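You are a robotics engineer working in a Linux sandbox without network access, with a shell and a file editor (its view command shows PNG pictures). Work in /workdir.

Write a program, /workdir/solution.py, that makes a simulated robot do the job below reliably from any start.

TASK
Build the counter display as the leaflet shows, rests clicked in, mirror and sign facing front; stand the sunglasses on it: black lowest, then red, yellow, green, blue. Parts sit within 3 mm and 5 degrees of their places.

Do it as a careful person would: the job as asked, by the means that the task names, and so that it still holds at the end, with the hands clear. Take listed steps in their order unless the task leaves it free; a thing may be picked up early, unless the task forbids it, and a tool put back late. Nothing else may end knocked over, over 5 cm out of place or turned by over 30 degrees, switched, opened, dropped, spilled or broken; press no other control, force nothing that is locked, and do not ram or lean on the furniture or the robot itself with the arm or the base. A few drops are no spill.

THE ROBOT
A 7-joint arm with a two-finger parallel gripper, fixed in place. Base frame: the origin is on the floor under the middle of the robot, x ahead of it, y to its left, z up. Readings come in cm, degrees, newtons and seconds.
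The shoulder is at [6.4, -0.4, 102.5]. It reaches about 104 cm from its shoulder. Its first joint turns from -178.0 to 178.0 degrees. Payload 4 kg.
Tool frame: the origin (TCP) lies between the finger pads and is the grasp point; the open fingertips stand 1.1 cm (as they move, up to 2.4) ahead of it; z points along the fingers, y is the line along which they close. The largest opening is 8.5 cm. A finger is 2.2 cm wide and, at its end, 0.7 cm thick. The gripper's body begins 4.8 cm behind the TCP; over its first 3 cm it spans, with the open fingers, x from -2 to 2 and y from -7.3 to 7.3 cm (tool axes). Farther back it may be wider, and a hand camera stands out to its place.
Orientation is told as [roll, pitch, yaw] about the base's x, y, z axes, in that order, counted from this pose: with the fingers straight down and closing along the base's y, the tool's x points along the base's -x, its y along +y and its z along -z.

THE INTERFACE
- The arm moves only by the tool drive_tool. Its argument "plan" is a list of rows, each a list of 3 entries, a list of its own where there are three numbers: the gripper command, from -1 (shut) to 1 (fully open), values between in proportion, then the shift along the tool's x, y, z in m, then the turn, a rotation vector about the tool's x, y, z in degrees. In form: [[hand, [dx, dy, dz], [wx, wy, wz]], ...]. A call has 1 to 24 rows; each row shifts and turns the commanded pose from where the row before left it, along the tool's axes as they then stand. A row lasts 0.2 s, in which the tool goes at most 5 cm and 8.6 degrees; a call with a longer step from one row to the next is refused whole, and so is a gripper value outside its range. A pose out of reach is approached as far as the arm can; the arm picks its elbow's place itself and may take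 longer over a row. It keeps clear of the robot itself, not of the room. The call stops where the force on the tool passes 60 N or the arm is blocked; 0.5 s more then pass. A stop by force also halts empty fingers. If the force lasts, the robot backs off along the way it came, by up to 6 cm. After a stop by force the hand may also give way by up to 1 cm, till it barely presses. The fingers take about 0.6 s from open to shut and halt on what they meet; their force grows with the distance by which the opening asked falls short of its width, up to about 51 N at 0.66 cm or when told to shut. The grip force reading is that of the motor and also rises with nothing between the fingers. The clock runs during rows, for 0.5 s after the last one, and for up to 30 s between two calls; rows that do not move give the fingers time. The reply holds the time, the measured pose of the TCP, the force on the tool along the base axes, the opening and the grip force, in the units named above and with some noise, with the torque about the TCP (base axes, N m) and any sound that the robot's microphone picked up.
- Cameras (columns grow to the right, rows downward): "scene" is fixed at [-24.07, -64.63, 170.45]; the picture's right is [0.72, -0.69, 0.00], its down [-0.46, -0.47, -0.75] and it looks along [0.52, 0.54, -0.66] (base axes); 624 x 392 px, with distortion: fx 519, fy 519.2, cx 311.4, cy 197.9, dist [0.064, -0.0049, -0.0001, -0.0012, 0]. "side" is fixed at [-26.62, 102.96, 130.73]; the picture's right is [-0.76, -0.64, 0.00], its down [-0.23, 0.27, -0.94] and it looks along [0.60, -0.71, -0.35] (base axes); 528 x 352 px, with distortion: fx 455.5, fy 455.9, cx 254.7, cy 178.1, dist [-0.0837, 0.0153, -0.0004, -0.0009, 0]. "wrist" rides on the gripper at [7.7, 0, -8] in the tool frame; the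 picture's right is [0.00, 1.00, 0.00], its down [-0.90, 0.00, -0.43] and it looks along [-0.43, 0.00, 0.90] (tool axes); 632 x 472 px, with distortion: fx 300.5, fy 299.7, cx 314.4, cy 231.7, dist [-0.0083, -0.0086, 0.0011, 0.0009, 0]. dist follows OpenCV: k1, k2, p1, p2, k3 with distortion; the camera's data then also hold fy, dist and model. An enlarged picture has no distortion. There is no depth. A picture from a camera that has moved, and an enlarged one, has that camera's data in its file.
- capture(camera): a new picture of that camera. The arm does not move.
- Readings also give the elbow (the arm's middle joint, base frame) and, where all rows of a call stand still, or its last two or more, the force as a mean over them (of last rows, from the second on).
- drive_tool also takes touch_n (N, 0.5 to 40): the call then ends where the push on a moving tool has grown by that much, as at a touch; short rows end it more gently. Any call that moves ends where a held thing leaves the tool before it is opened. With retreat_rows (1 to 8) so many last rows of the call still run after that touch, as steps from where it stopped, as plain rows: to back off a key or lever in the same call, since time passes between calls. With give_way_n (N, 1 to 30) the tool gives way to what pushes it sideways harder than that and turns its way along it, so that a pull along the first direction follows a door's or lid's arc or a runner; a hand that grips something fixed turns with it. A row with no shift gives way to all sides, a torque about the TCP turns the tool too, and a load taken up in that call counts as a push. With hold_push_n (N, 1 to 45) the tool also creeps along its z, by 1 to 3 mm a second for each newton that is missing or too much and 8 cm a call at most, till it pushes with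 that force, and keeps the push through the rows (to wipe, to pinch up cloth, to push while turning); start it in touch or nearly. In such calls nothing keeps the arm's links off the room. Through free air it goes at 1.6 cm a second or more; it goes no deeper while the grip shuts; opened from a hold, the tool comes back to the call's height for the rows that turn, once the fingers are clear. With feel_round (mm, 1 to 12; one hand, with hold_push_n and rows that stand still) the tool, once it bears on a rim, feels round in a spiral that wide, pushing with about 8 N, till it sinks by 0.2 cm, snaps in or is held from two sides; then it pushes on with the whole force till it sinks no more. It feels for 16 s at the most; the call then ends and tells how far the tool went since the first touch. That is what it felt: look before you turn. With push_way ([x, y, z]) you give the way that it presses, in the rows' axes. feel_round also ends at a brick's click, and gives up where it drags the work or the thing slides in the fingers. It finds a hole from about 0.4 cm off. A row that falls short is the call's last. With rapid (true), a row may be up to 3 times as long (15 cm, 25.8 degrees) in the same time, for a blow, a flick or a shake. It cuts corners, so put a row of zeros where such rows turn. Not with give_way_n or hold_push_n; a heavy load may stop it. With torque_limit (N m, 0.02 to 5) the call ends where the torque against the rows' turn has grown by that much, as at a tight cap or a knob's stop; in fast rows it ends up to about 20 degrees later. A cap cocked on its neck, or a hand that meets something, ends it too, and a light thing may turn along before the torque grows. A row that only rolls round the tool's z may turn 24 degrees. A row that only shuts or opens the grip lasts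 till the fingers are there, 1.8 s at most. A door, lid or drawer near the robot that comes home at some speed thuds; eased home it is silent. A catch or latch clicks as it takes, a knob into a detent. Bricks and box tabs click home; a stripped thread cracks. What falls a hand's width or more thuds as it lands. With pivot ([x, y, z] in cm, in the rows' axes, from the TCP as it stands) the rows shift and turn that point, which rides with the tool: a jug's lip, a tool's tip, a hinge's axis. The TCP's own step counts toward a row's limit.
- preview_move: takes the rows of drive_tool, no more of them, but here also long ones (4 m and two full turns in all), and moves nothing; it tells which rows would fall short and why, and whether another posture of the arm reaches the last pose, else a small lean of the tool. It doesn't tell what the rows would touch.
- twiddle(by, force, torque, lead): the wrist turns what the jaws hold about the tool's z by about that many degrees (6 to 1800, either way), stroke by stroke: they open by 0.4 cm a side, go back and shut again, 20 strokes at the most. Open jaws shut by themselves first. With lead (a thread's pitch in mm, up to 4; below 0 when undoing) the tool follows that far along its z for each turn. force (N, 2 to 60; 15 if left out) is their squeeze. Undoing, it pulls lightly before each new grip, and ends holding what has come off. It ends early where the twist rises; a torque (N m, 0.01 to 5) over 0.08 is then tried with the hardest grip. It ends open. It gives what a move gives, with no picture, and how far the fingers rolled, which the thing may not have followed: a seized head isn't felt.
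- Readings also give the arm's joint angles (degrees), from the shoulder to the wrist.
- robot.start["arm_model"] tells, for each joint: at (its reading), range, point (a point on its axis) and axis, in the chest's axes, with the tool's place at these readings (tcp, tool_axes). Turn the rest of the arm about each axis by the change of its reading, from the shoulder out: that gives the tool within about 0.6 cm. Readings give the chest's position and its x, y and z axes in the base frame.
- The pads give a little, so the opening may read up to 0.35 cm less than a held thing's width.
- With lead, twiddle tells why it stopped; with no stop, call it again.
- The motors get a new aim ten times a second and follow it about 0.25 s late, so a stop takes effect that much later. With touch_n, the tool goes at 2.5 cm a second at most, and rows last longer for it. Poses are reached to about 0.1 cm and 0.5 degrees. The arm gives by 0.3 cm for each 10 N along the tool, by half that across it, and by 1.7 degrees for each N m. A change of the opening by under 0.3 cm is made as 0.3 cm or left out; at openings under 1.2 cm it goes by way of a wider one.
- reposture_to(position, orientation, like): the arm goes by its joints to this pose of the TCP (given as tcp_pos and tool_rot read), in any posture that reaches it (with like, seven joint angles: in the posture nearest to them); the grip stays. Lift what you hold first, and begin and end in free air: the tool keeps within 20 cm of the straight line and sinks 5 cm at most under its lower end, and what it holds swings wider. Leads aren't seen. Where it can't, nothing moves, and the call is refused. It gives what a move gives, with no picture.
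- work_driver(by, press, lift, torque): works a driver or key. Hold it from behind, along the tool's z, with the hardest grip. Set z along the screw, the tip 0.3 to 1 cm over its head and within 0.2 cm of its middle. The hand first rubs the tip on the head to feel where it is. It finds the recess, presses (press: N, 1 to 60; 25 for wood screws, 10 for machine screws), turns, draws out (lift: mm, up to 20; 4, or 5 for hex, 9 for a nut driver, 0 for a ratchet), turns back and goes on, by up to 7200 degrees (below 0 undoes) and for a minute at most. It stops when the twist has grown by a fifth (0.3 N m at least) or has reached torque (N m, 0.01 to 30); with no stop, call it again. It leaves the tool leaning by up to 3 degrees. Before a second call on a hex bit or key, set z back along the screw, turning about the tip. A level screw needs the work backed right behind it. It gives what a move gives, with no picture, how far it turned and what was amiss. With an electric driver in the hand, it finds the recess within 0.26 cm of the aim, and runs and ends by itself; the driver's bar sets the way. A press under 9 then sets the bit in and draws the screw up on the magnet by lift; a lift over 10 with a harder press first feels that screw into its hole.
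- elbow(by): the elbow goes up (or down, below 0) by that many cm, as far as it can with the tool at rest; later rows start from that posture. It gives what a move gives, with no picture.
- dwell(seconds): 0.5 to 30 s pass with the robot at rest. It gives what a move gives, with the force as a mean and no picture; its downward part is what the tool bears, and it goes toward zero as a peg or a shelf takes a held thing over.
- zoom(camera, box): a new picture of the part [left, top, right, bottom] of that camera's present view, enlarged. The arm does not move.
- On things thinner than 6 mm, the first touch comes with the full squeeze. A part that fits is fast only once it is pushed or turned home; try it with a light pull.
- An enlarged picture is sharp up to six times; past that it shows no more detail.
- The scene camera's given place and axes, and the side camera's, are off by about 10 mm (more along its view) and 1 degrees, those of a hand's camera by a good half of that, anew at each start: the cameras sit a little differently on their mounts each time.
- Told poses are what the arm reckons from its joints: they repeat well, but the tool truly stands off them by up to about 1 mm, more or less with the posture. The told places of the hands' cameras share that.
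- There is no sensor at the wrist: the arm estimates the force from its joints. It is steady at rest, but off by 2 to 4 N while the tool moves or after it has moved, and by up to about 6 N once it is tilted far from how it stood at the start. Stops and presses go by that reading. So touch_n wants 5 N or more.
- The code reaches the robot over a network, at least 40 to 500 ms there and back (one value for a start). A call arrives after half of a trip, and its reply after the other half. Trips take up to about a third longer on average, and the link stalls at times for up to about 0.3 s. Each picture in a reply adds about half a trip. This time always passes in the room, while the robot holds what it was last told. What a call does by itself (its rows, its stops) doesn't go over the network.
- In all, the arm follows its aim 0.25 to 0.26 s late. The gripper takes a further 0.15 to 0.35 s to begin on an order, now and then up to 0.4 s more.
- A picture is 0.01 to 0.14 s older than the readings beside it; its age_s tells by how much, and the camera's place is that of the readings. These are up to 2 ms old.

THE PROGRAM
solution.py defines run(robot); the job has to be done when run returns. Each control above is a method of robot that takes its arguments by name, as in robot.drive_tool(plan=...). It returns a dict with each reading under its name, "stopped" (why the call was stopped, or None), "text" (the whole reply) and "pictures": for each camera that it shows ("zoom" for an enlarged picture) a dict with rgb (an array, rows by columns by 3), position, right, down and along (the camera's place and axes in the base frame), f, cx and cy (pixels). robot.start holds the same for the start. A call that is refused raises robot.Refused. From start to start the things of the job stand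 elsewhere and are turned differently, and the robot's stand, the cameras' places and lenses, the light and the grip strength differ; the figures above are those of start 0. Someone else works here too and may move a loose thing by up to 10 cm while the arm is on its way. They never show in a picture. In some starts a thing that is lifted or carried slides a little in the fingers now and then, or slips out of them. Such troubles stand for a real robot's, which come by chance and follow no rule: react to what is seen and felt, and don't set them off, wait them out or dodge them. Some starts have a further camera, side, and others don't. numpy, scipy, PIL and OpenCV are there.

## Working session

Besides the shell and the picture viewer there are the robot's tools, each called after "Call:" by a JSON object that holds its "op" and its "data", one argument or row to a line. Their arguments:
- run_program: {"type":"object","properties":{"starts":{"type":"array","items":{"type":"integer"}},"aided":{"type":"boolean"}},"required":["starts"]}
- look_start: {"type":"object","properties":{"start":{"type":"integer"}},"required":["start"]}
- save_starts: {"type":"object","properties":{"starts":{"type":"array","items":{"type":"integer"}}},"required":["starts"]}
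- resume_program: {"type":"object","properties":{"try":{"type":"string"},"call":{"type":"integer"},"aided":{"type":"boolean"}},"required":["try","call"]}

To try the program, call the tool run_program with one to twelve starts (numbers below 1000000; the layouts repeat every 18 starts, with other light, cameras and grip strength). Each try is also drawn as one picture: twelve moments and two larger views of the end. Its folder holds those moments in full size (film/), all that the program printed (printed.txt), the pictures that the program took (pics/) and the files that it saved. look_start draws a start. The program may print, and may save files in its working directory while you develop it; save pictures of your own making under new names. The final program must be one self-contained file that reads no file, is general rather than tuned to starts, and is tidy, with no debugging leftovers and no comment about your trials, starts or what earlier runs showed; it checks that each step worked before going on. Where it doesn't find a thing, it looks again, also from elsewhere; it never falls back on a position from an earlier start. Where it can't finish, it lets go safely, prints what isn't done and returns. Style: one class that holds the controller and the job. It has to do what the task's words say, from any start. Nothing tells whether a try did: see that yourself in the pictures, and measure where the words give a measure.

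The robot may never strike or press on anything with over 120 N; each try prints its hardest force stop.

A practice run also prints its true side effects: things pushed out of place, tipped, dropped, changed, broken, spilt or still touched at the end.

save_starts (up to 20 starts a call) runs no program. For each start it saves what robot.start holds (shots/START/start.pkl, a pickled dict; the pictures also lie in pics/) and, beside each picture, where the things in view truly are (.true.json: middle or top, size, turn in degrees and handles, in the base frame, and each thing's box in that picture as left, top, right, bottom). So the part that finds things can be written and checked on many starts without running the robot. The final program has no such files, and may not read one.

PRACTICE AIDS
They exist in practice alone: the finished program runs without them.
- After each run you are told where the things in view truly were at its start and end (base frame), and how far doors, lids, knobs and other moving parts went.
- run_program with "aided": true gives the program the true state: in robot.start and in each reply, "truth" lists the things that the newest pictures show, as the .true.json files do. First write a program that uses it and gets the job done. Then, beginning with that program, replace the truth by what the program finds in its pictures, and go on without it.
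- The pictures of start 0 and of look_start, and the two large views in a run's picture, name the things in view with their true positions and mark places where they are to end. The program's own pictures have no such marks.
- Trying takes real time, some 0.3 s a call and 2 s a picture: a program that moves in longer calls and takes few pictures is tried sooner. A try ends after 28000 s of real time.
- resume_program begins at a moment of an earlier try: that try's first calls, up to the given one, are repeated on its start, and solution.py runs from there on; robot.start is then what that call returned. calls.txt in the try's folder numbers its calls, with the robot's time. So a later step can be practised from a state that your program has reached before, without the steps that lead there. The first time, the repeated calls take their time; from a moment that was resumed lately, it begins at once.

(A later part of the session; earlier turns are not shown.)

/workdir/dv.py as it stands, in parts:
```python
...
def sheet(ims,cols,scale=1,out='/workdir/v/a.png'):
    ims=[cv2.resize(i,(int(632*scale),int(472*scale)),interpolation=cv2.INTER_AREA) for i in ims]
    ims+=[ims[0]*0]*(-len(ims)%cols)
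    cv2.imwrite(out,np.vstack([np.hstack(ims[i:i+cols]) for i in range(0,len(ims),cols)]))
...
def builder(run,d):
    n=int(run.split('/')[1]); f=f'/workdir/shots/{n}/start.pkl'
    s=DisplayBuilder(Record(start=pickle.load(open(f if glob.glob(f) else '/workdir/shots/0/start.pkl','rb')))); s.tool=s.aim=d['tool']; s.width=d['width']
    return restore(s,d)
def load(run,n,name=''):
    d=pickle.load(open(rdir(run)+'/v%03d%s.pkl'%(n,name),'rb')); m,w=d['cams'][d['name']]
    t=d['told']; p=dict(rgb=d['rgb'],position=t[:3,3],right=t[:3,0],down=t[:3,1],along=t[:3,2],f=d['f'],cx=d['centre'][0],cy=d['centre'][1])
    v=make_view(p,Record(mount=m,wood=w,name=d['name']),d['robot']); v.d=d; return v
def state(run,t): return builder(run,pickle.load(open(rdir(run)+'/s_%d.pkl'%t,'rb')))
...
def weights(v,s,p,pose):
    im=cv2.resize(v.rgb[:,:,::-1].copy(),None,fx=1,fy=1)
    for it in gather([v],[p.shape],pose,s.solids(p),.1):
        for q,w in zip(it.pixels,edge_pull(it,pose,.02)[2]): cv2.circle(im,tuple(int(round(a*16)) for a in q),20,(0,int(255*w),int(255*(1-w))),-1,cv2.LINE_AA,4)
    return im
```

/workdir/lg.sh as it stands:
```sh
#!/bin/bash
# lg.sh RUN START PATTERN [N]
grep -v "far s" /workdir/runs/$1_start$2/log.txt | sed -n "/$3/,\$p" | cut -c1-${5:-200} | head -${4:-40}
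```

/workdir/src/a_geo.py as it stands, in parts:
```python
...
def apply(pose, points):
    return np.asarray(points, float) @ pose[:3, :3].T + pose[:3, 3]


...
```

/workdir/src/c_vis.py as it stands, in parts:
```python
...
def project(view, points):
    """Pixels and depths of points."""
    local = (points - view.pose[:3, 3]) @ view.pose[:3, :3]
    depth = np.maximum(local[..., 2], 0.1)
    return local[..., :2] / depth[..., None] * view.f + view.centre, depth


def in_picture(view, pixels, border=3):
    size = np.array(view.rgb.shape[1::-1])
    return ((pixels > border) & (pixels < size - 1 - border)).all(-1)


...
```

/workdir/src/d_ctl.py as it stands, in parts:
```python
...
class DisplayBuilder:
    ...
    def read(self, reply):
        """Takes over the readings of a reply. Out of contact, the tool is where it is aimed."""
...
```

Call:
{"op": "run_program", "data": {
  "starts": [1,2,5,8,13,3],
  "aided": true
}}

```text
start 1: the program ran to its end; ended at 958 s after 618 calls; force stops 0; side effects: none; picture: runs/029_start1/film.png
truly, at the start (base frame, cm): stepped side middle [55.1, 26.2, 84.3], turned -90.0 degrees; stepped side middle [55.1, -1.2, 84.3], turned -90.0 degrees; display shelf middle [39.8, 40.5, 75.6], turned -90.0 degrees; black display sunglasses middle [58.1, -12.7, 77.3], turned -90.0 degrees; display shelf middle [45.8, 40.5, 75.6], turned -90.0 degrees; red display sunglasses middle [40.1, -12.7, 77.3], turned -90.0 degrees; display shelf middle [51.8, 40.5, 75.6], turned -90.0 degrees; yellow display sunglasses middle [64.1, -12.7, 77.3], turned -90.0 degrees; display shelf middle [57.8, 40.5, 75.6], turned -90.0 degrees; green display sunglasses middle [46.1, -12.7, 77.3], turned -90.0 degrees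; display shelf middle [65.1, 43.6, 75.6], turned 93.0 degrees; blue display sunglasses middle [52.1, -12.7, 77.3], turned -90.0 degrees; display mirror middle [69.8, -16.0, 80.5], turned -90.0 degrees; name sign middle [69.8, 40.5, 76.7], turned -90.0 degrees; nose rest middle [40.3, -25.5, 77.6], turned -90.0 degrees; nose rest middle [46.3, -25.5, 77.6], turned -90.0 degrees
truly, at the end (base frame, cm): stepped side middle [56.4, 20.9, 84.7], turned -91.0 degrees; stepped side middle [56.3, 4.5, 84.7], turned -91.0 degrees; display shelf middle [60.2, 12.7, 87.2], turned -91.0 degrees; black display sunglasses middle [45.3, 12.7, 81.4], turned -91.0 degrees; display shelf middle [45.8, 12.8, 78.8], turned -91.0 degrees; red display sunglasses middle [50.1, 12.8, 84.2], turned -90.0 degrees; display shelf middle [50.5, 12.8, 81.6], turned -91.0 degrees; yellow display sunglasses middle [55.0, 12.8, 87.0], turned -90.0 degrees; display shelf middle [55.4, 12.8, 84.4], turned -91.0 degrees; green display sunglasses middle [59.7, 12.7, 89.8], turned -90.0 degrees; display shelf middle [64.9, 12.7, 90.0], turned -91.0 degrees; blue display sunglasses middle [64.2, 12.7, 92.6], turned -90.0 degrees; display mirror middle [68.4, 12.6, 95.8], turned -91.0 degrees; name sign middle [42.3, 12.9, 77.1], turned -91.0 degrees; nose rest middle [45.7, 12.9, 80.8], turned -91.0 degrees; nose rest middle [50.4, 12.8, 83.6], turned -89.0 degrees
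Not done: rest 2, rest 5
notes ['unseated side 0 False t104', 'retry rest t378', 'retry rest t636', 'unseated rest 0 False t920', 'unseated rest 1 None t920', 'unseated rest 2 None t920', 'unseated rest 3 None t920', 'unseated rest 4 False t920', 'unseated sign 0 False t920', 'unseated rest 1 None t920', 'unseated rest 1 None t936', 'unseated rest 4 None t936', 'unseated rest 4 None t950'] real 1812

start 2: the program ran to its end; ended at 700 s after 402 calls; force stops 0; side effects: none; picture: runs/029_start2/film.png
truly, at the start (base frame, cm): stepped side middle [50.1, 16.2, 84.3], turned -90.0 degrees; stepped side middle [50.1, -11.2, 84.3], turned -90.0 degrees; display shelf middle [34.8, 30.5, 75.6], turned -90.0 degrees; black display sunglasses middle [53.1, -22.7, 77.3], turned -90.0 degrees; display shelf middle [40.8, 30.5, 75.6], turned -90.0 degrees; red display sunglasses middle [35.1, -22.7, 77.3], turned -90.0 degrees; display shelf middle [46.8, 30.5, 75.6], turned -90.0 degrees; yellow display sunglasses middle [59.1, -22.7, 77.3], turned -90.0 degrees; display shelf middle [52.8, 30.5, 75.6], turned -90.0 degrees; green display sunglasses middle [41.1, -22.7, 77.3], turned -90.0 degrees; display shelf middle [58.8, 30.5, 75.6], turned -90.0 degrees; blue display sunglasses middle [47.1, -22.7, 77.3], turned -90.0 degrees; display mirror middle [64.8, -26.0, 80.5], turned -90.0 degrees; name sign middle [64.8, 30.5, 76.7], turned -90.0 degrees; nose rest middle [35.3, -35.5, 77.6], turned -90.0 degrees; nose rest middle [41.3, -35.5, 77.6], turned -90.0 degrees
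truly, at the end (base frame, cm): stepped side middle [51.0, 10.6, 84.7], turned -90.0 degrees; stepped side middle [51.0, -5.8, 84.7], turned -90.0 degrees; display shelf middle [50.1, 2.5, 84.4], turned -90.0 degrees; black display sunglasses middle [53.2, -22.7, 77.3], turned -90.0 degrees; display shelf middle [45.2, 2.4, 81.6], turned -90.0 degrees; red display sunglasses middle [35.2, -22.7, 77.3], turned -90.0 degrees; display shelf middle [40.4, 2.4, 78.8], turned -90.0 degrees; yellow display sunglasses middle [59.2, -22.7, 77.3], turned -90.0 degrees; display shelf middle [54.9, 2.5, 87.2], turned -90.0 degrees; green display sunglasses middle [41.2, -22.7, 77.3], turned -90.0 degrees; display shelf middle [59.6, 2.4, 90.0], turned -90.0 degrees; blue display sunglasses middle [47.2, -22.7, 77.3], turned -90.0 degrees; display mirror middle [64.8, -26.0, 80.5], turned -90.0 degrees; name sign middle [64.8, 30.5, 76.7], turned -90.0 degrees; nose rest middle [40.3, 2.4, 80.8], turned -90.0 degrees; nose rest middle [45.1, 2.4, 83.6], turned -90.0 degrees
Not done: rest 5, sign 1, mirror 1, glasses 1, glasses 2, glasses 3, glasses 4, glasses 5
notes ['retry rest t378', 'nopick rest t517', 'nopick rest t536', 'nopick rest t553', 'nomove rest 4 t553', 'nopick rest t589', 'nopick rest t609', 'nomove rest 4 t621', 'nopick rest t663', 'nopick rest t683', 'nomove rest 4 t696'] real 1046

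start 5: the program ran to its end; ended at 732 s after 547 calls; force stops 0; side effects: none; picture: runs/029_start5/film.png
truly, at the start (base frame, cm): stepped side middle [60.1, 26.2, 84.3], turned -90.0 degrees; stepped side middle [60.1, -1.2, 84.3], turned -90.0 degrees; display shelf middle [44.8, 40.5, 75.6], turned -90.0 degrees; black display sunglasses middle [63.1, -12.7, 77.3], turned -90.0 degrees; display shelf middle [50.8, 40.5, 75.6], turned -90.0 degrees; red display sunglasses middle [45.1, -12.7, 77.3], turned -90.0 degrees; display shelf middle [56.8, 40.5, 75.6], turned -90.0 degrees; yellow display sunglasses middle [69.1, -12.7, 77.3], turned -90.0 degrees; display shelf middle [62.8, 40.5, 75.6], turned -90.0 degrees; green display sunglasses middle [51.1, -12.7, 77.3], turned -90.0 degrees; display shelf middle [68.8, 40.5, 75.6], turned -90.0 degrees; blue display sunglasses middle [57.1, -12.7, 77.3], turned -90.0 degrees; display mirror middle [74.8, -16.0, 80.5], turned -90.0 degrees; name sign middle [74.8, 40.5, 76.7], turned -90.0 degrees; nose rest middle [45.3, -25.5, 77.6], turned -90.0 degrees; nose rest middle [51.3, -25.5, 77.6], turned -90.0 degrees
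truly, at the end (base frame, cm): stepped side middle [61.3, 20.9, 84.7], turned -90.0 degrees; stepped side middle [61.2, 4.5, 84.7], turned -90.0 degrees; display shelf middle [50.7, 12.7, 78.8], turned -90.0 degrees; black display sunglasses middle [50.2, 12.7, 81.4], turned -90.0 degrees; display shelf middle [55.5, 12.7, 81.6], turned -90.0 degrees; red display sunglasses middle [55.0, 12.7, 84.2], turned -90.0 degrees; display shelf middle [60.3, 12.7, 84.4], turned -90.0 degrees; yellow display sunglasses middle [59.8, 12.7, 87.0], turned -90.0 degrees; display shelf middle [65.1, 12.7, 87.2], turned -90.0 degrees; green display sunglasses middle [64.7, 12.7, 89.8], turned -90.0 degrees; display shelf middle [69.9, 12.7, 90.0], turned -90.0 degrees; blue display sunglasses middle [69.4, 12.7, 92.6], turned -89.0 degrees; display mirror middle [73.3, 12.6, 95.8], turned -90.0 degrees; name sign middle [47.2, 12.8, 77.1], turned -90.0 degrees; nose rest middle [50.6, 12.7, 80.8], turned -90.0 degrees; nose rest middle [55.4, 12.7, 83.6], turned -90.0 degrees
Not done: rest 2
notes ['unseated rest 1 None t713', 'unseated rest 3 None t713', 'unseated rest 1 None t713', 'unseated rest 1 None t726'] real 1200

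start 8: the program ran to its end; ended at 775 s after 583 calls; force stops 0; side effects: none; picture: runs/029_start8/film.png
truly, at the start (base frame, cm): stepped side middle [60.1, 21.2, 84.3], turned -90.0 degrees; stepped side middle [60.1, -6.2, 84.3], turned -90.0 degrees; display shelf middle [41.9, 34.1, 75.3], turned -89.0 degrees; black display sunglasses middle [63.1, -17.7, 77.3], turned -90.0 degrees; display shelf middle [49.6, 32.8, 75.6], turned 79.0 degrees; red display sunglasses middle [45.1, -17.7, 77.3], turned -90.0 degrees; display shelf middle [56.8, 35.5, 75.6], turned -90.0 degrees; yellow display sunglasses middle [69.1, -17.7, 77.3], turned -90.0 degrees; display shelf middle [62.8, 35.5, 75.6], turned -90.0 degrees; green display sunglasses middle [51.1, -17.7, 77.3], turned -90.0 degrees; display shelf middle [68.8, 35.5, 75.6], turned -90.0 degrees; blue display sunglasses middle [57.1, -17.7, 77.3], turned -90.0 degrees; display mirror middle [74.8, -21.0, 80.5], turned -90.0 degrees; name sign middle [74.8, 35.5, 76.7], turned -90.0 degrees; nose rest middle [45.3, -30.5, 77.6], turned -90.0 degrees; nose rest middle [51.3, -30.5, 77.6], turned -90.0 degrees
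truly, at the end (base frame, cm): stepped side middle [61.3, 15.9, 84.7], turned -90.0 degrees; stepped side middle [61.3, -0.5, 84.7], turned -90.0 degrees; display shelf middle [69.9, 7.7, 90.0], turned -90.0 degrees; black display sunglasses middle [50.3, 7.6, 81.4], turned -91.0 degrees; display shelf middle [50.7, 7.7, 78.8], turned -90.0 degrees; red display sunglasses middle [55.1, 7.7, 84.2], turned -90.0 degrees; display shelf middle [60.4, 7.7, 84.4], turned -90.0 degrees; yellow display sunglasses middle [59.9, 8.0, 87.0], turned -91.0 degrees; display shelf middle [55.6, 7.7, 81.6], turned -90.0 degrees; green display sunglasses middle [64.6, 7.7, 89.8], turned -90.0 degrees; display shelf middle [65.1, 7.7, 87.2], turned -90.0 degrees; blue display sunglasses middle [69.4, 7.8, 92.6], turned -90.0 degrees; display mirror middle [73.3, 7.6, 95.8], turned -90.0 degrees; name sign middle [47.2, 7.6, 77.1], turned -90.0 degrees; nose rest middle [50.6, 7.7, 80.8], turned -90.0 degrees; nose rest middle [55.5, 7.7, 83.6], turned -90.0 degrees
notes ['SLIP shelf t267', 'lost shelf t284', 'unseated rest 0 False t764', 'unseated rest 1 None t764', 'unseated rest 2 None t764', 'unseated rest 3 None t764', 'unseated rest 4 None t764', 'unseated sign 0 False t764'] real 1284

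start 13: the program ran to its end; ended at 1042 s after 622 calls; force stops 0; side effects: none; picture: runs/029_start13/film.png
truly, at the start (base frame, cm): stepped side middle [65.1, 21.2, 84.3], turned -90.0 degrees; stepped side middle [65.1, -6.2, 84.3], turned -90.0 degrees; display shelf middle [49.8, 35.5, 75.6], turned -90.0 degrees; black display sunglasses middle [68.1, -17.7, 77.3], turned -90.0 degrees; display shelf middle [55.8, 35.5, 75.6], turned -90.0 degrees; red display sunglasses middle [50.1, -17.7, 77.3], turned -90.0 degrees; display shelf middle [60.9, 32.3, 75.6], turned -87.0 degrees; yellow display sunglasses middle [74.1, -17.7, 77.3], turned -90.0 degrees; display shelf middle [67.8, 35.5, 75.6], turned -90.0 degrees; green display sunglasses middle [56.1, -17.7, 77.3], turned -90.0 degrees; display shelf middle [73.8, 35.5, 75.6], turned -90.0 degrees; blue display sunglasses middle [62.1, -17.7, 77.3], turned -90.0 degrees; display mirror middle [79.8, -21.0, 80.5], turned -90.0 degrees; name sign middle [79.8, 35.5, 76.7], turned -90.0 degrees; nose rest middle [50.3, -30.5, 77.6], turned -90.0 degrees; nose rest middle [56.3, -30.5, 77.6], turned -90.0 degrees
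truly, at the end (base frame, cm): stepped side middle [65.3, 15.6, 84.7], turned -89.0 degrees; stepped side middle [65.5, -0.8, 84.7], turned -89.0 degrees; display shelf middle [69.2, 7.4, 87.2], turned -89.0 degrees; black display sunglasses middle [54.3, 7.2, 81.4], turned -90.0 degrees; display shelf middle [74.0, 7.5, 90.0], turned -89.0 degrees; red display sunglasses middle [59.2, 7.2, 84.2], turned -89.0 degrees; display shelf middle [64.4, 7.4, 84.4], turned -89.0 degrees; yellow display sunglasses middle [64.0, 7.3, 87.0], turned -88.0 degrees; display shelf middle [54.8, 7.2, 78.8], turned -89.0 degrees; green display sunglasses middle [68.8, 7.4, 89.8], turned -89.0 degrees; display shelf middle [59.6, 7.3, 81.6], turned -89.0 degrees; blue display sunglasses middle [73.6, 7.6, 92.6], turned -88.0 degrees; display mirror middle [77.4, 7.6, 95.8], turned -89.0 degrees; name sign middle [51.3, 7.1, 77.1], turned -89.0 degrees; nose rest middle [54.7, 7.2, 80.8], turned -90.0 degrees; nose rest middle [59.5, 7.3, 83.6], turned -89.0 degrees
notes ['nopick shelf t158', 'SLIP shelf t225', 'SLIP shelf t326', 'retry rest t453', 'retry rest t480', 'retry rest t514', 'retry rest t543', 'unseated rest 1 None t1031', 'unseated rest 2 None t1031'] real 1998

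start 3: the program ran to its end; ended at 831 s after 530 calls; force stops 0; side effects: none; picture: runs/029_start3/film.png
truly, at the start (base frame, cm): stepped side middle [60.1, 31.2, 84.3], turned -90.0 degrees; stepped side middle [60.1, 3.8, 84.3], turned -90.0 degrees; display shelf middle [44.8, 45.5, 75.6], turned -90.0 degrees; black display sunglasses middle [63.1, -7.7, 77.3], turned -90.0 degrees; display shelf middle [50.8, 45.5, 75.6], turned -90.0 degrees; red display sunglasses middle [45.1, -7.7, 77.3], turned -90.0 degrees; display shelf middle [56.8, 45.5, 75.6], turned -90.0 degrees; yellow display sunglasses middle [69.1, -7.7, 77.3], turned -90.0 degrees; display shelf middle [62.8, 45.5, 75.6], turned -90.0 degrees; green display sunglasses middle [51.1, -7.7, 77.3], turned -90.0 degrees; display shelf middle [68.8, 45.5, 75.6], turned -90.0 degrees; blue display sunglasses middle [57.1, -7.7, 77.3], turned -90.0 degrees; display mirror middle [74.8, -11.0, 80.5], turned -90.0 degrees; name sign middle [74.8, 45.5, 76.7], turned -90.0 degrees; nose rest middle [45.3, -20.5, 77.6], turned -90.0 degrees; nose rest middle [51.3, -20.5, 77.6], turned -90.0 degrees
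truly, at the end (base frame, cm): stepped side middle [61.2, 25.7, 84.7], turned -90.0 degrees; stepped side middle [61.2, 9.3, 84.7], turned -90.0 degrees; display shelf middle [60.2, 17.5, 84.4], turned -90.0 degrees; black display sunglasses middle [50.1, 17.5, 81.4], turned -90.0 degrees; display shelf middle [50.6, 17.5, 78.8], turned -90.0 degrees; red display sunglasses middle [55.0, 17.5, 84.2], turned -90.0 degrees; display shelf middle [55.4, 17.6, 81.6], turned -90.0 degrees; yellow display sunglasses middle [67.1, -7.7, 75.8], turned -95.0 degrees; display shelf middle [65.0, 17.5, 87.2], turned -90.0 degrees; green display sunglasses middle [51.2, -7.7, 77.3], turned -90.0 degrees; display shelf middle [69.8, 17.5, 90.0], turned -90.0 degrees; blue display sunglasses middle [57.2, -7.7, 77.3], turned -90.0 degrees; display mirror middle [73.2, 17.6, 95.8], turned -90.0 degrees; name sign middle [47.1, 17.5, 77.1], turned -90.0 degrees; nose rest middle [50.5, 17.5, 80.8], turned -90.0 degrees; nose rest middle [55.3, 17.6, 83.6], turned -90.0 degrees
Not done: glasses 3, glasses 4, glasses 5
notes ['nopick shelf t164', 'retry rest t453', 'SLIP glasses t730', 'lost glasses t742', 'lost glasses t768', 'nomove glasses 2 t768', 'lost glasses t799', 'nomove glasses 2 t799', 'lost glasses t829', 'nomove glasses 2 t829'] real 1419
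```

```bash
cd /workdir
./lg.sh 029 2 "MOVE.*rest 4" 50 220
```

```text
MOVE t510 c307 rest 4 from [8.10 -35.54 1.00 | 136.8 -90.0 148.9] grip 2.8 [0.33 0.   0.7 ] dir [-0.98  0.   -0.21] cam [ 0. -0. -1.] tilts 0 0 cost 29.2 stage [-15.00 -38.00 0.90 | 0.0 0.0 180.0]
   v58 t517 c309 q [-15  46  21  80  -8  48 -41] w 4.36
   seen rest False 0.30/0.17 221 [0.01 -0.12 0.18 | -3.4 0.0 0.0] 
   picked False w 4.36 F [ 2.5 -0.3 -1.3]
   v59 t521 c312 q [-35  48  16  43 -24  95 -45] w 4.36
   v60 t524 c314 q [-48  18   4 111 -44  39  -6] w 4.36
   v61 t527 c316 q [ 15  33  42  89  -3  53 -68] w 4.36
STOCK True 3 v61
MOVE t527 c316 rest 4 from [7.99 -35.35 0.98 | 132.1 -90.0 150.1] grip 2.8 [0.33 0.   0.7 ] dir [-0.98  0.   -0.21] cam [-0.  0.  1.] tilts 0 0 cost 31.7 stage [-15.00 -38.00 0.90 | 0.0 0.0 180.0]
   v62 t536 c319 q [-34  47 -16  78  28  52 110] w 4.36
   seen rest False 0.41/0.15 196 [0.00 -0.01 0.02 | -0.9 -0.0 -0.0] 
   picked False w 4.36 F [ 0.  -1.5 -0.3]
   v63 t540 c322 q [-49  53 -23  36  10  93 125] w 4.36
   v64 t542 c324 q [-86  32 -42 100  -7  35 147] w 4.36
   v65 t545 c326 q [-26  30 -12  81  29  61  95] w 4.36
STOCK True 3 v65
MOVE t545 c326 rest 4 from [8.01 -35.38 0.97 | 155.0 -89.9 126.6] grip 2.8 [0.33 0.   0.7 ] dir [-0.98  0.   -0.21] cam [ 0. -0. -1.] tilts 0 0 cost 34.4 stage [-15.00 -38.00 0.90 | 0.0 0.0 180.0]
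   v66 t553 c329 q [-13  47  24  79 -11  49 -43] w 3.56
   seen rest True 0.31/0.18 226 [0.00 -0.07 -0.03 | 0.1 -0.0 0.0] 
   picked False w 3.56 F [ 1.9 -1.1 -1.4]
NO MOVE ('rest', 4)
   v67 t556 c331 q [ -1  30  32  75  -6  80 -60] w 3.56
   v68 t560 c333 q [  49   13   21   92   14   74 -120] w 3.56
   v69 t565 c335 q [-75  14 -16 104 -22  57  70] w 3.56
   v70 t570 c337 q [ 36  14 -35 109  38  57 -91] w 3.56
   v71 t577 c340 q [ 13  39 -17  57  -2  92  64] w 3.56
   v72 t581 c342 q [-35  10 -11  95 -16  73 118] w 3.56
STOCK True 6 v72
MOVE t581 c342 rest 4 from [7.90 -35.08 0.99 | 154.9 -89.9 128.3] grip 2.8 [0.33 0.   0.7 ] dir [-0.98  0.   -0.21] cam [ 0. -0. -1.] tilts 0 0 cost 34.8 stage [-15.00 -38.00 0.90 | 0.0 0.0 180.0]
   v73 t589 c345 q [ -7  48  34  81 -21  50 -34] w 4.36
   seen rest False 0.40/0.23 226 [0.01 -0.05 0.27 | -2.0 0.0 0.0] 
   picked False w 4.36 F [ 1.5 -1.4 -0.4]
   v74 t593 c348 q [-30  48  29  46 -32  95 -41] w 4.36
   v75 t596 c350 q [-34  18  22 112 -51  43   0] w 4.36
   v76 t600 c353 q [  5  30  23  89  11  53 -80] w 4.36
STOCK True 3 v76
MOVE t600 c353 rest 4 from [7.91 -35.07 0.98 | 137.0 -89.9 145.1] grip 2.8 [0.33 0.   0.7 ] dir [-0.98  0.   -0.21] cam [-0.  0.  1.] tilts 0 0 cost 37.6 stage [-15.00 -38.00 0.90 | 0.0 0.0 180.0]
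   v77 t609 c356 q [-40  49 -28  78  38  56 102] w 4.36
   seen rest False 0.41/0.16 192 [0.01 -0.02 -0.31 | -1.0 -0.0 -0.0] 
   picked False w 4.36 F [ 1.1 -1.2 -2.2]
   v78 t613 c359 q [-52  55 -36  37  19  93 121] w 4.36
   v79 t619 c362 q [-75  27 -25 100 -24  37 162] w 4.36
   v80 t621 c364 q [-16  29   3  81  20  59 101] w 4.36
STOCK True 3 v80
NO MOVE ('rest', 4)
   v81 t629 c367 q [  5  32  44  75 -12  81 -54] w 4.36
   v82 t633 c369 q [  62   14   38   93    9   73 -116] w 4.36
   v83 t638 c371 q [-62  13   1 104 -26  59  74] w 4.36
   v84 t644 c374 q [ 42  12 -27 110  36  55 -88] w 4.36
   v85 t651 c377 q [ 14  39 -15  57  -3  92  64] w 4.36
```

View /workdir/runs/029_start8/film.png

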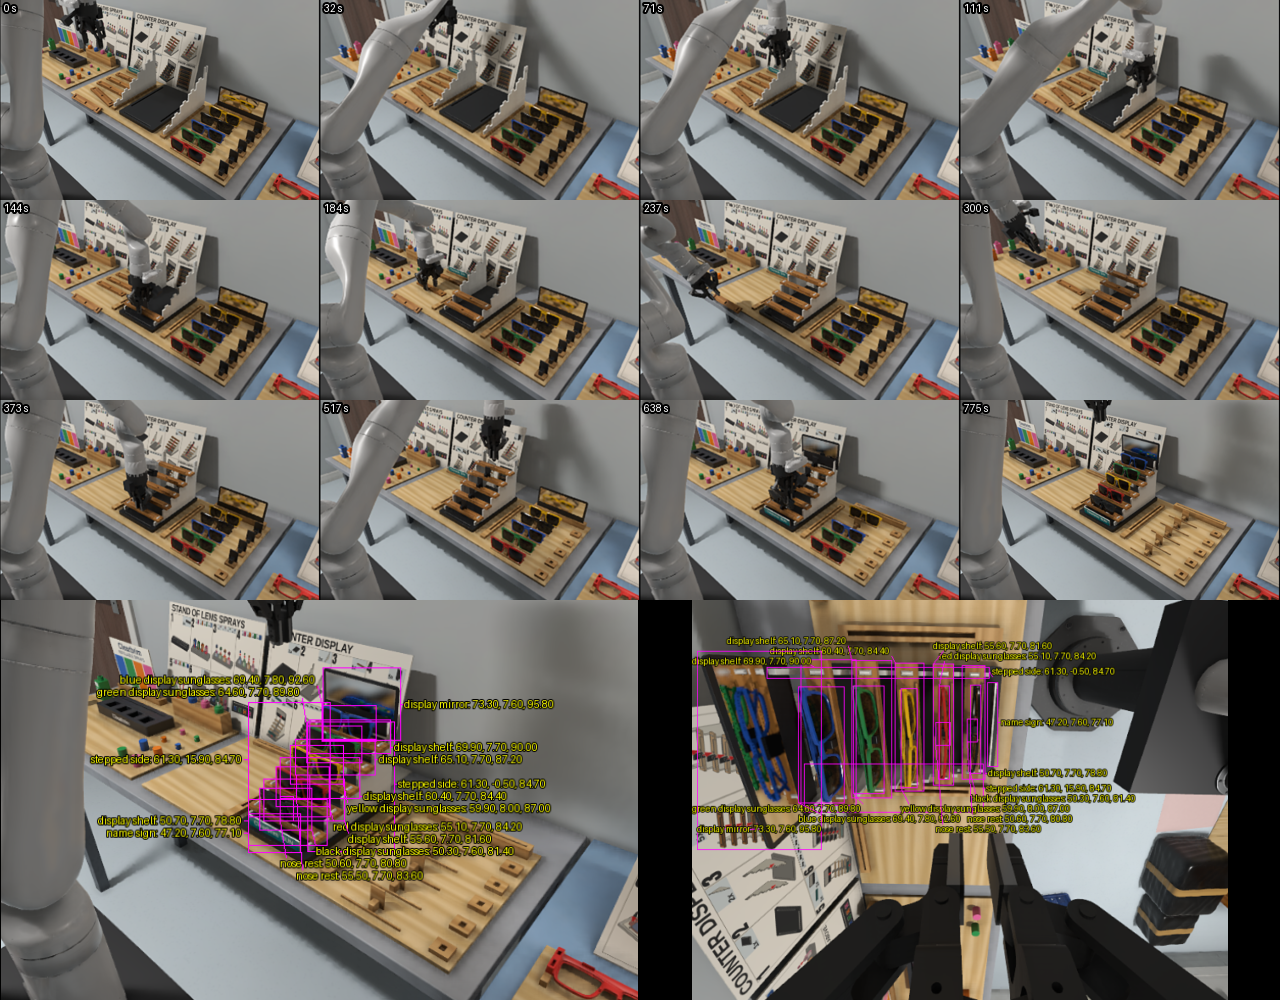

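```bash
cd /workdir && cat > t.py <<'E'
exec(open('/workdir/dv.py').read())
ims=[]
for n in (58,62,66,59,60,61):
    v=load('029/2',n); s=builder('029/2',v.d); p=[p for p in s.parts if p.name=='rest' and p.place is None][0]
    ims.append(weights(v,s,p,p.pose))
sheet(ims,3,.85)
E
python3 t.py
```

```text
(no output)
```

View /workdir/v/a.png

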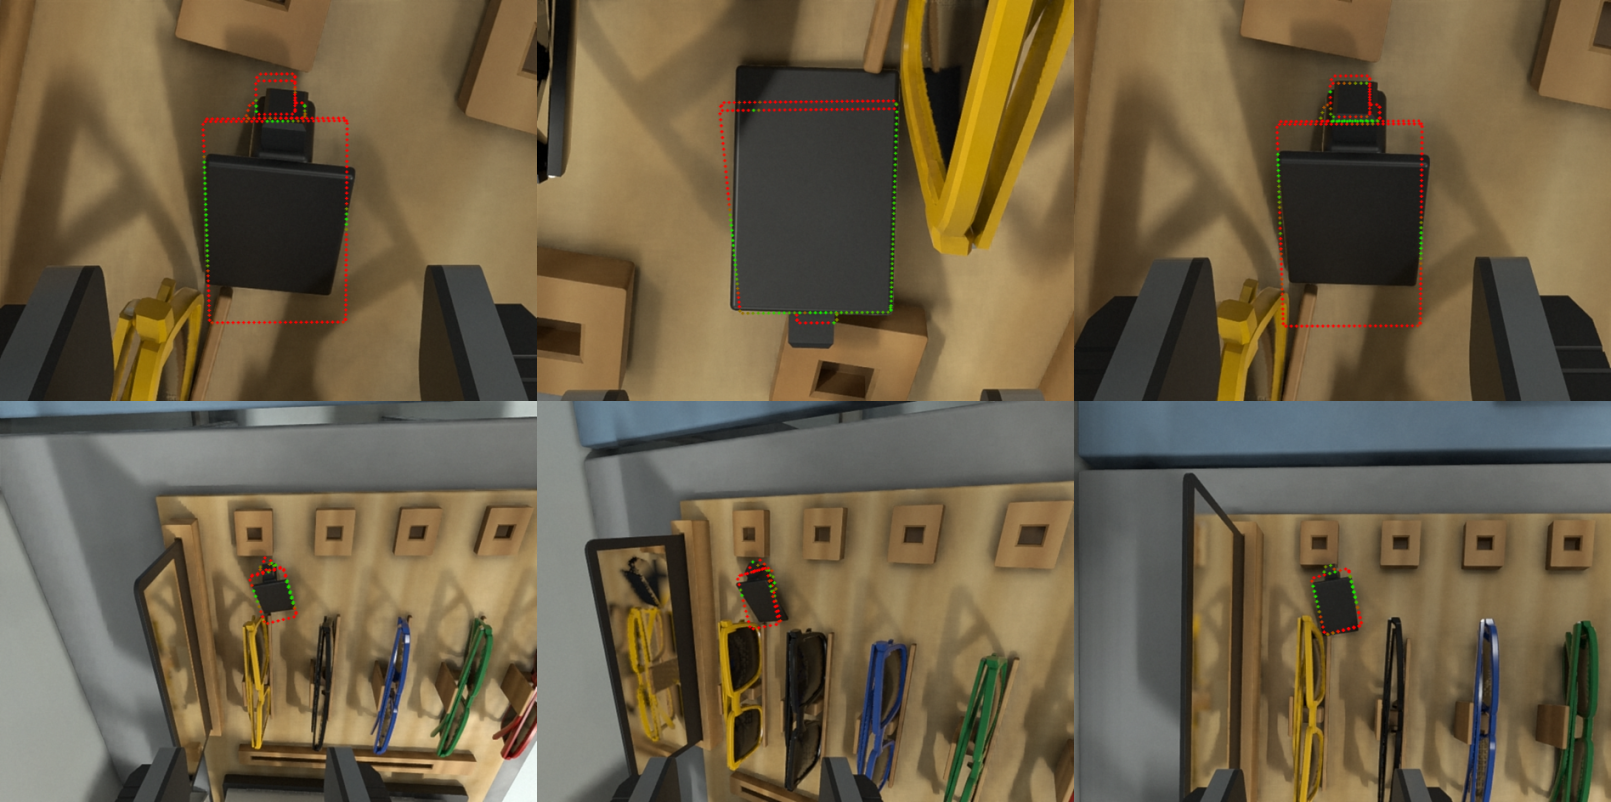

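```bash
cd /workdir && cat > t.py <<'E'
exec(open('/workdir/dv.py').read())
import os
ims=[]
for n in range(1,59):
  for name in ('',):
    v=load('029/2',n,name)
    if v.d['tray'] is None: continue
    s=state('029/2',510); p=[p for p in s.parts if p.name=='rest' and p.place is None][0]
    v.pose=v.told@s.wrist.mount
    q,d=project(v,apply(p.pose,[(0,0,2)]))
    if in_picture(v,q,20)[0] and d[0]>3:
        r=int(4*v.f/d[0]); x,y=q[0].astype(int); im=np.pad(v.rgb[:,:,::-1],((r,r),(r,r),(0,0)))[y:y+2*r,x:x+2*r]
        im=cv2.resize(im,(300,300),interpolation=cv2.INTER_CUBIC); cv2.putText(im,str(n),(5,22),0,.7,(0,255,0),2); ims.append(im)
ims+=[ims[0]*0]*(-len(ims)%5)
cv2.imwrite('v/a.png',np.vstack([np.hstack(ims[i:i+5]) for i in range(0,len(ims),5)]))
E
python3 t.py; ./lg.sh 029 2 "MOVE.*rest 0" 60 200
```

```text
MOVE t298 c189 rest 0 from [-15.00 -38.09 0.90 | -0.0 -0.1 0.1] grip 1.2 [-0.72  0.    0.85] dir [ 0.  0. -1.] cam [ 1. -0.  0.] tilts 0 0 cost 0.0 
   v41 t305 c191 q [-49  33   4 101  -3  46  54] w 2.84
   seen rest True 0.72/0.56 231 [0.05 -0.02 0.01 | -0.0 0.2 0.0] TRUE[-0.16  0.03 -0.01] y-90 t0
   picked True w 1.21 F [ 1.4 -2.2 -2. ]
   v42 t315 c196 q [  1  22  -4 122   2  36  -7] w 1.21
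   disp True 0.72 846 [0.16 0.05 0.04 | 0.0 0.0 0.0] TRUE[-0.2  -0.03 -0.2 ] y-90 t0
   held True 0.62/0.29 0.69/0.60 133 [0.08 0.04 0.13 | 0.1 0.9 0.1] slid [0.08 0.04 0.13 | 0.1 0.9 0.1] TRUE[-0.29  0.01 -0.14] y-90 t0
   v43 t318 c200 q [  2  24  -3 124   3  32  -7] w 1.21
   disp True 0.69 701 [0.00 0.02 0.01 | 0.0 0.0 0.0] TRUE[-0.2  -0.05 -0.2 ] y-90 t0
   held True 0.68/0.46 0.69/0.47 174 [-0.00 0.05 0.01 | 0.1 -0.2 0.1] slid [0.00 0.05 0.01 | 0.1 -0.2 0.1] TRUE[-0.18 -0.01 -0.18] y-90 t1
   lowered left 0.17 F [-2.3 -1.1  2.4] lat [-0.    0.03]
   ! t326.8 [39.84, 2.49, 82.35] [-4.9, -2.9, 26.3] w 1.21 ['heard: snap']
   press True F [-7.6 -3.  27.7] dz -0.16
   v44 t333 c211 q [  1  18  -4 122   2  39  -7] w 2.09
   disp True 0.73 882 [-0.01 -0.08 -0.01 | 0.0 0.0 -0.1] TRUE[-0.19  0.   -0.19] y-90 t0
   seated True 0.56/0.49 249 [0.01 0.01 -0.07 | -0.2 -0.5 -0.2] TRUE[-0.19 -0.01 -0.08] y-90 t0
MOVE t333 c213 rest 1 from [-8.96 -38.11 0.91 | -0.0 0.0 0.1] grip 1.2 [-0.72  0.    0.85] dir [ 0.  0. -1.] cam [ 1. -0.  0.] tilts 0 0 cost 0.0 
   v45 t339 c215 q [-43  38   5  93  -4  50  49] w 2.75
   seen rest True 0.69/0.53 228 [0.02 0.03 -0.00 | -0.0 0.2 -0.1] TRUE[-0.17  0.02 -0.01] y-90 t0
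   picked True w 1.21 F [ 1.  -0.1 -0.5]
   v46 t350 c220 q [  2  23  -2 112   1  45  -5] w 1.21
   disp True 0.78 858 [0.04 0.06 0.01 | 0.0 0.0 0.1] TRUE[-0.3  -0.01 -0.2 ] y-90 t0
   held True 0.16/0.06 0.36/0.15 121 [0.08 0.06 0.24 | -0.4 -0.1 -0.2] slid [-0.10 -0.00 -0.11 | -0.2 -0.1 1.4] TRUE[-0.25 -0.02 -0.2 ] y-90 t1
   v47 t354 c224 q [  1  25  -2 113   0  42  -4] w 1.21
   disp True 0.74 814 [-0.03 0.01 -0.00 | 0.0 0.0 -0.0] TRUE[-0.26 -0.03 -0.2 ] y-90 t0
   held True 0.67/0.59 0.66/0.59 146 [0.00 -0.01 0.00 | -0.2 -0.1 -0.0] slid [0.00 -0.01 -0.01 | -0.2 -0.2 -0.0] TRUE[-0.16 -0.05 -0.18] y-90 t1
   lowered left 0.20 F [ 1.9 -3.2  7.5] lat [-0.07  0.25]
   v48 t382 c235 q [  1  25  -2 113   0  42  -4] w 1.21
   disp True 0.72 811 [-0.11 -0.08 0.00 | 0.0 0.0 0.2] TRUE[-0.23 -0.04 -0.2 ] y-90 t0
   held True 0.67/0.55 0.67/0.55 148 [0.01 0.01 -0.01 | -0.0 -0.0 0.0] slid [0.01 0.01 -0.04 | -0.0 -0.2 0.0] TRUE[-0.23 -0.08 -0.16] y-90 t1
   lowered left 0.19 F [-0.3 -2.9 10.3] lat [-0.01  0.17]
   ! t408.8 [44.61, 2.48, 85.04] [-5.7, -3.4, 30.2] w 1.21 ['heard: snap']
   press True F [-7.  -3.  31.6] dz -0.16
   v49 t416 c249 q [  1  21  -2 110   0  49  -4] w 2.09
   disp True 0.74 894 [0.01 0.01 0.01 | 0.0 0.0 -0.2] TRUE[-0.25  0.04 -0.21] y-90 t0
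   seated True 0.62/0.51 248 [0.04 0.04 -0.10 | -0.3 -0.8 0.1] TRUE[-0.26  0.01 -0.11] y-90 t0
MOVE t416 c251 rest 2 from [-2.95 -38.10 0.92 | -0.0 -0.0 -0.3] grip 1.2 [-0.72  0.    0.85] dir [ 0.  0. -1.] cam [ 1. -0.  0.] tilts 0 0 cost 0.0 
   v50 t422 c253 q [-38  42   5  83  -4  55  44] w 2.75
   seen rest True 0.64/0.53 234 [0.04 0.05 -0.00 | -0.0 -0.0 0.4] 
   picked True w 1.21 F [ 2.1 -1.2  0.4]
   v51 t432 c258 q [  2  25  -1 101   0  54  -4] w 1.21
   disp True 0.75 901 [-0.04 0.03 -0.01 | 0.0 0.0 -0.0] TRUE[-0.16 -0.07 -0.21] y-90 t0
   held True 0.58/0.30 0.69/0.65 120 [0.05 0.05 0.18 | 0.1 -0.9 0.1] slid [0.05 0.05 0.18 | 0.1 -0.9 0.1] 
   v52 t435 c262 q [  2  28  -1 101   0  53  -4] w 1.21
   disp True 0.76 861 [0.01 -0.00 -0.01 | 0.0 0.0 0.0] TRUE[-0.16 -0.07 -0.21] y-90 t0
   held True 0.68/0.58 0.67/0.58 155 [0.01 0.00 0.00 | -0.1 -0.0 -0.1] slid [0.01 0.00 0.01 | -0.0 0.1 -0.0] 
   lowered left 0.20 F [-3.4 -0.8 10.2] lat [-0.08  0.16]
   ! t462.1 [49.3, 2.52, 87.95] [-8.5, -3.3, 30.3] w 1.21 ['heard: snap']
   press True F [-10.4  -2.4  30.5] dz -0.15
   v53 t469 c276 q [ 3 25 -1 98  0 58 -4] w 2.09
   disp True 0.75 1066 [-0.05 -0.03 0.01 | 0.0 0.0 -0.1] TRUE[-0.21  0.06 -0.21] y-90 t0
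   seated True 0.62/0.52 251 [0.04 0.04 -0.09 | -0.4 -0.8 0.1] 
MOVE t469 c278 rest 3 from [3.05 -38.10 0.90 | -0.0 -0.0 -0.4] grip 1.2 [-0.72  0.    0.85] dir [ 0.  0. -1.] cam [ 1. -0.  0.] tilts 0 0 cost 0.0 
   v54 t475 c280 q [-35  48   4  71  -3  61  40] w 2.75
   seen rest True 0.62/0.49 231 [0.06 0.08 -0.00 | -0.0 -0.0 0.3] 
   picked True w 1.21 F [ 2.6 -1.4 -0.7]
   v55 t487 c285 q [ 3 29  0 89  0 62 -3] w 1.21
   disp True 0.79 916 [-0.03 -0.01 -0.03 | 0.0 0.0 -0.1] TRUE[-0.19 -0.06 -0.2 ] y-90 t0
   held True 0.59/0.28 0.70/0.65 112 [0.02 0.03 0.17 | 0.1 -0.5 0.1] slid [0.02 0.03 0.17 | 0.1 -0.5 0.1] 
   v56 t490 c289 q [ 3 30  0 90  0 60 -3] w 1.21
```

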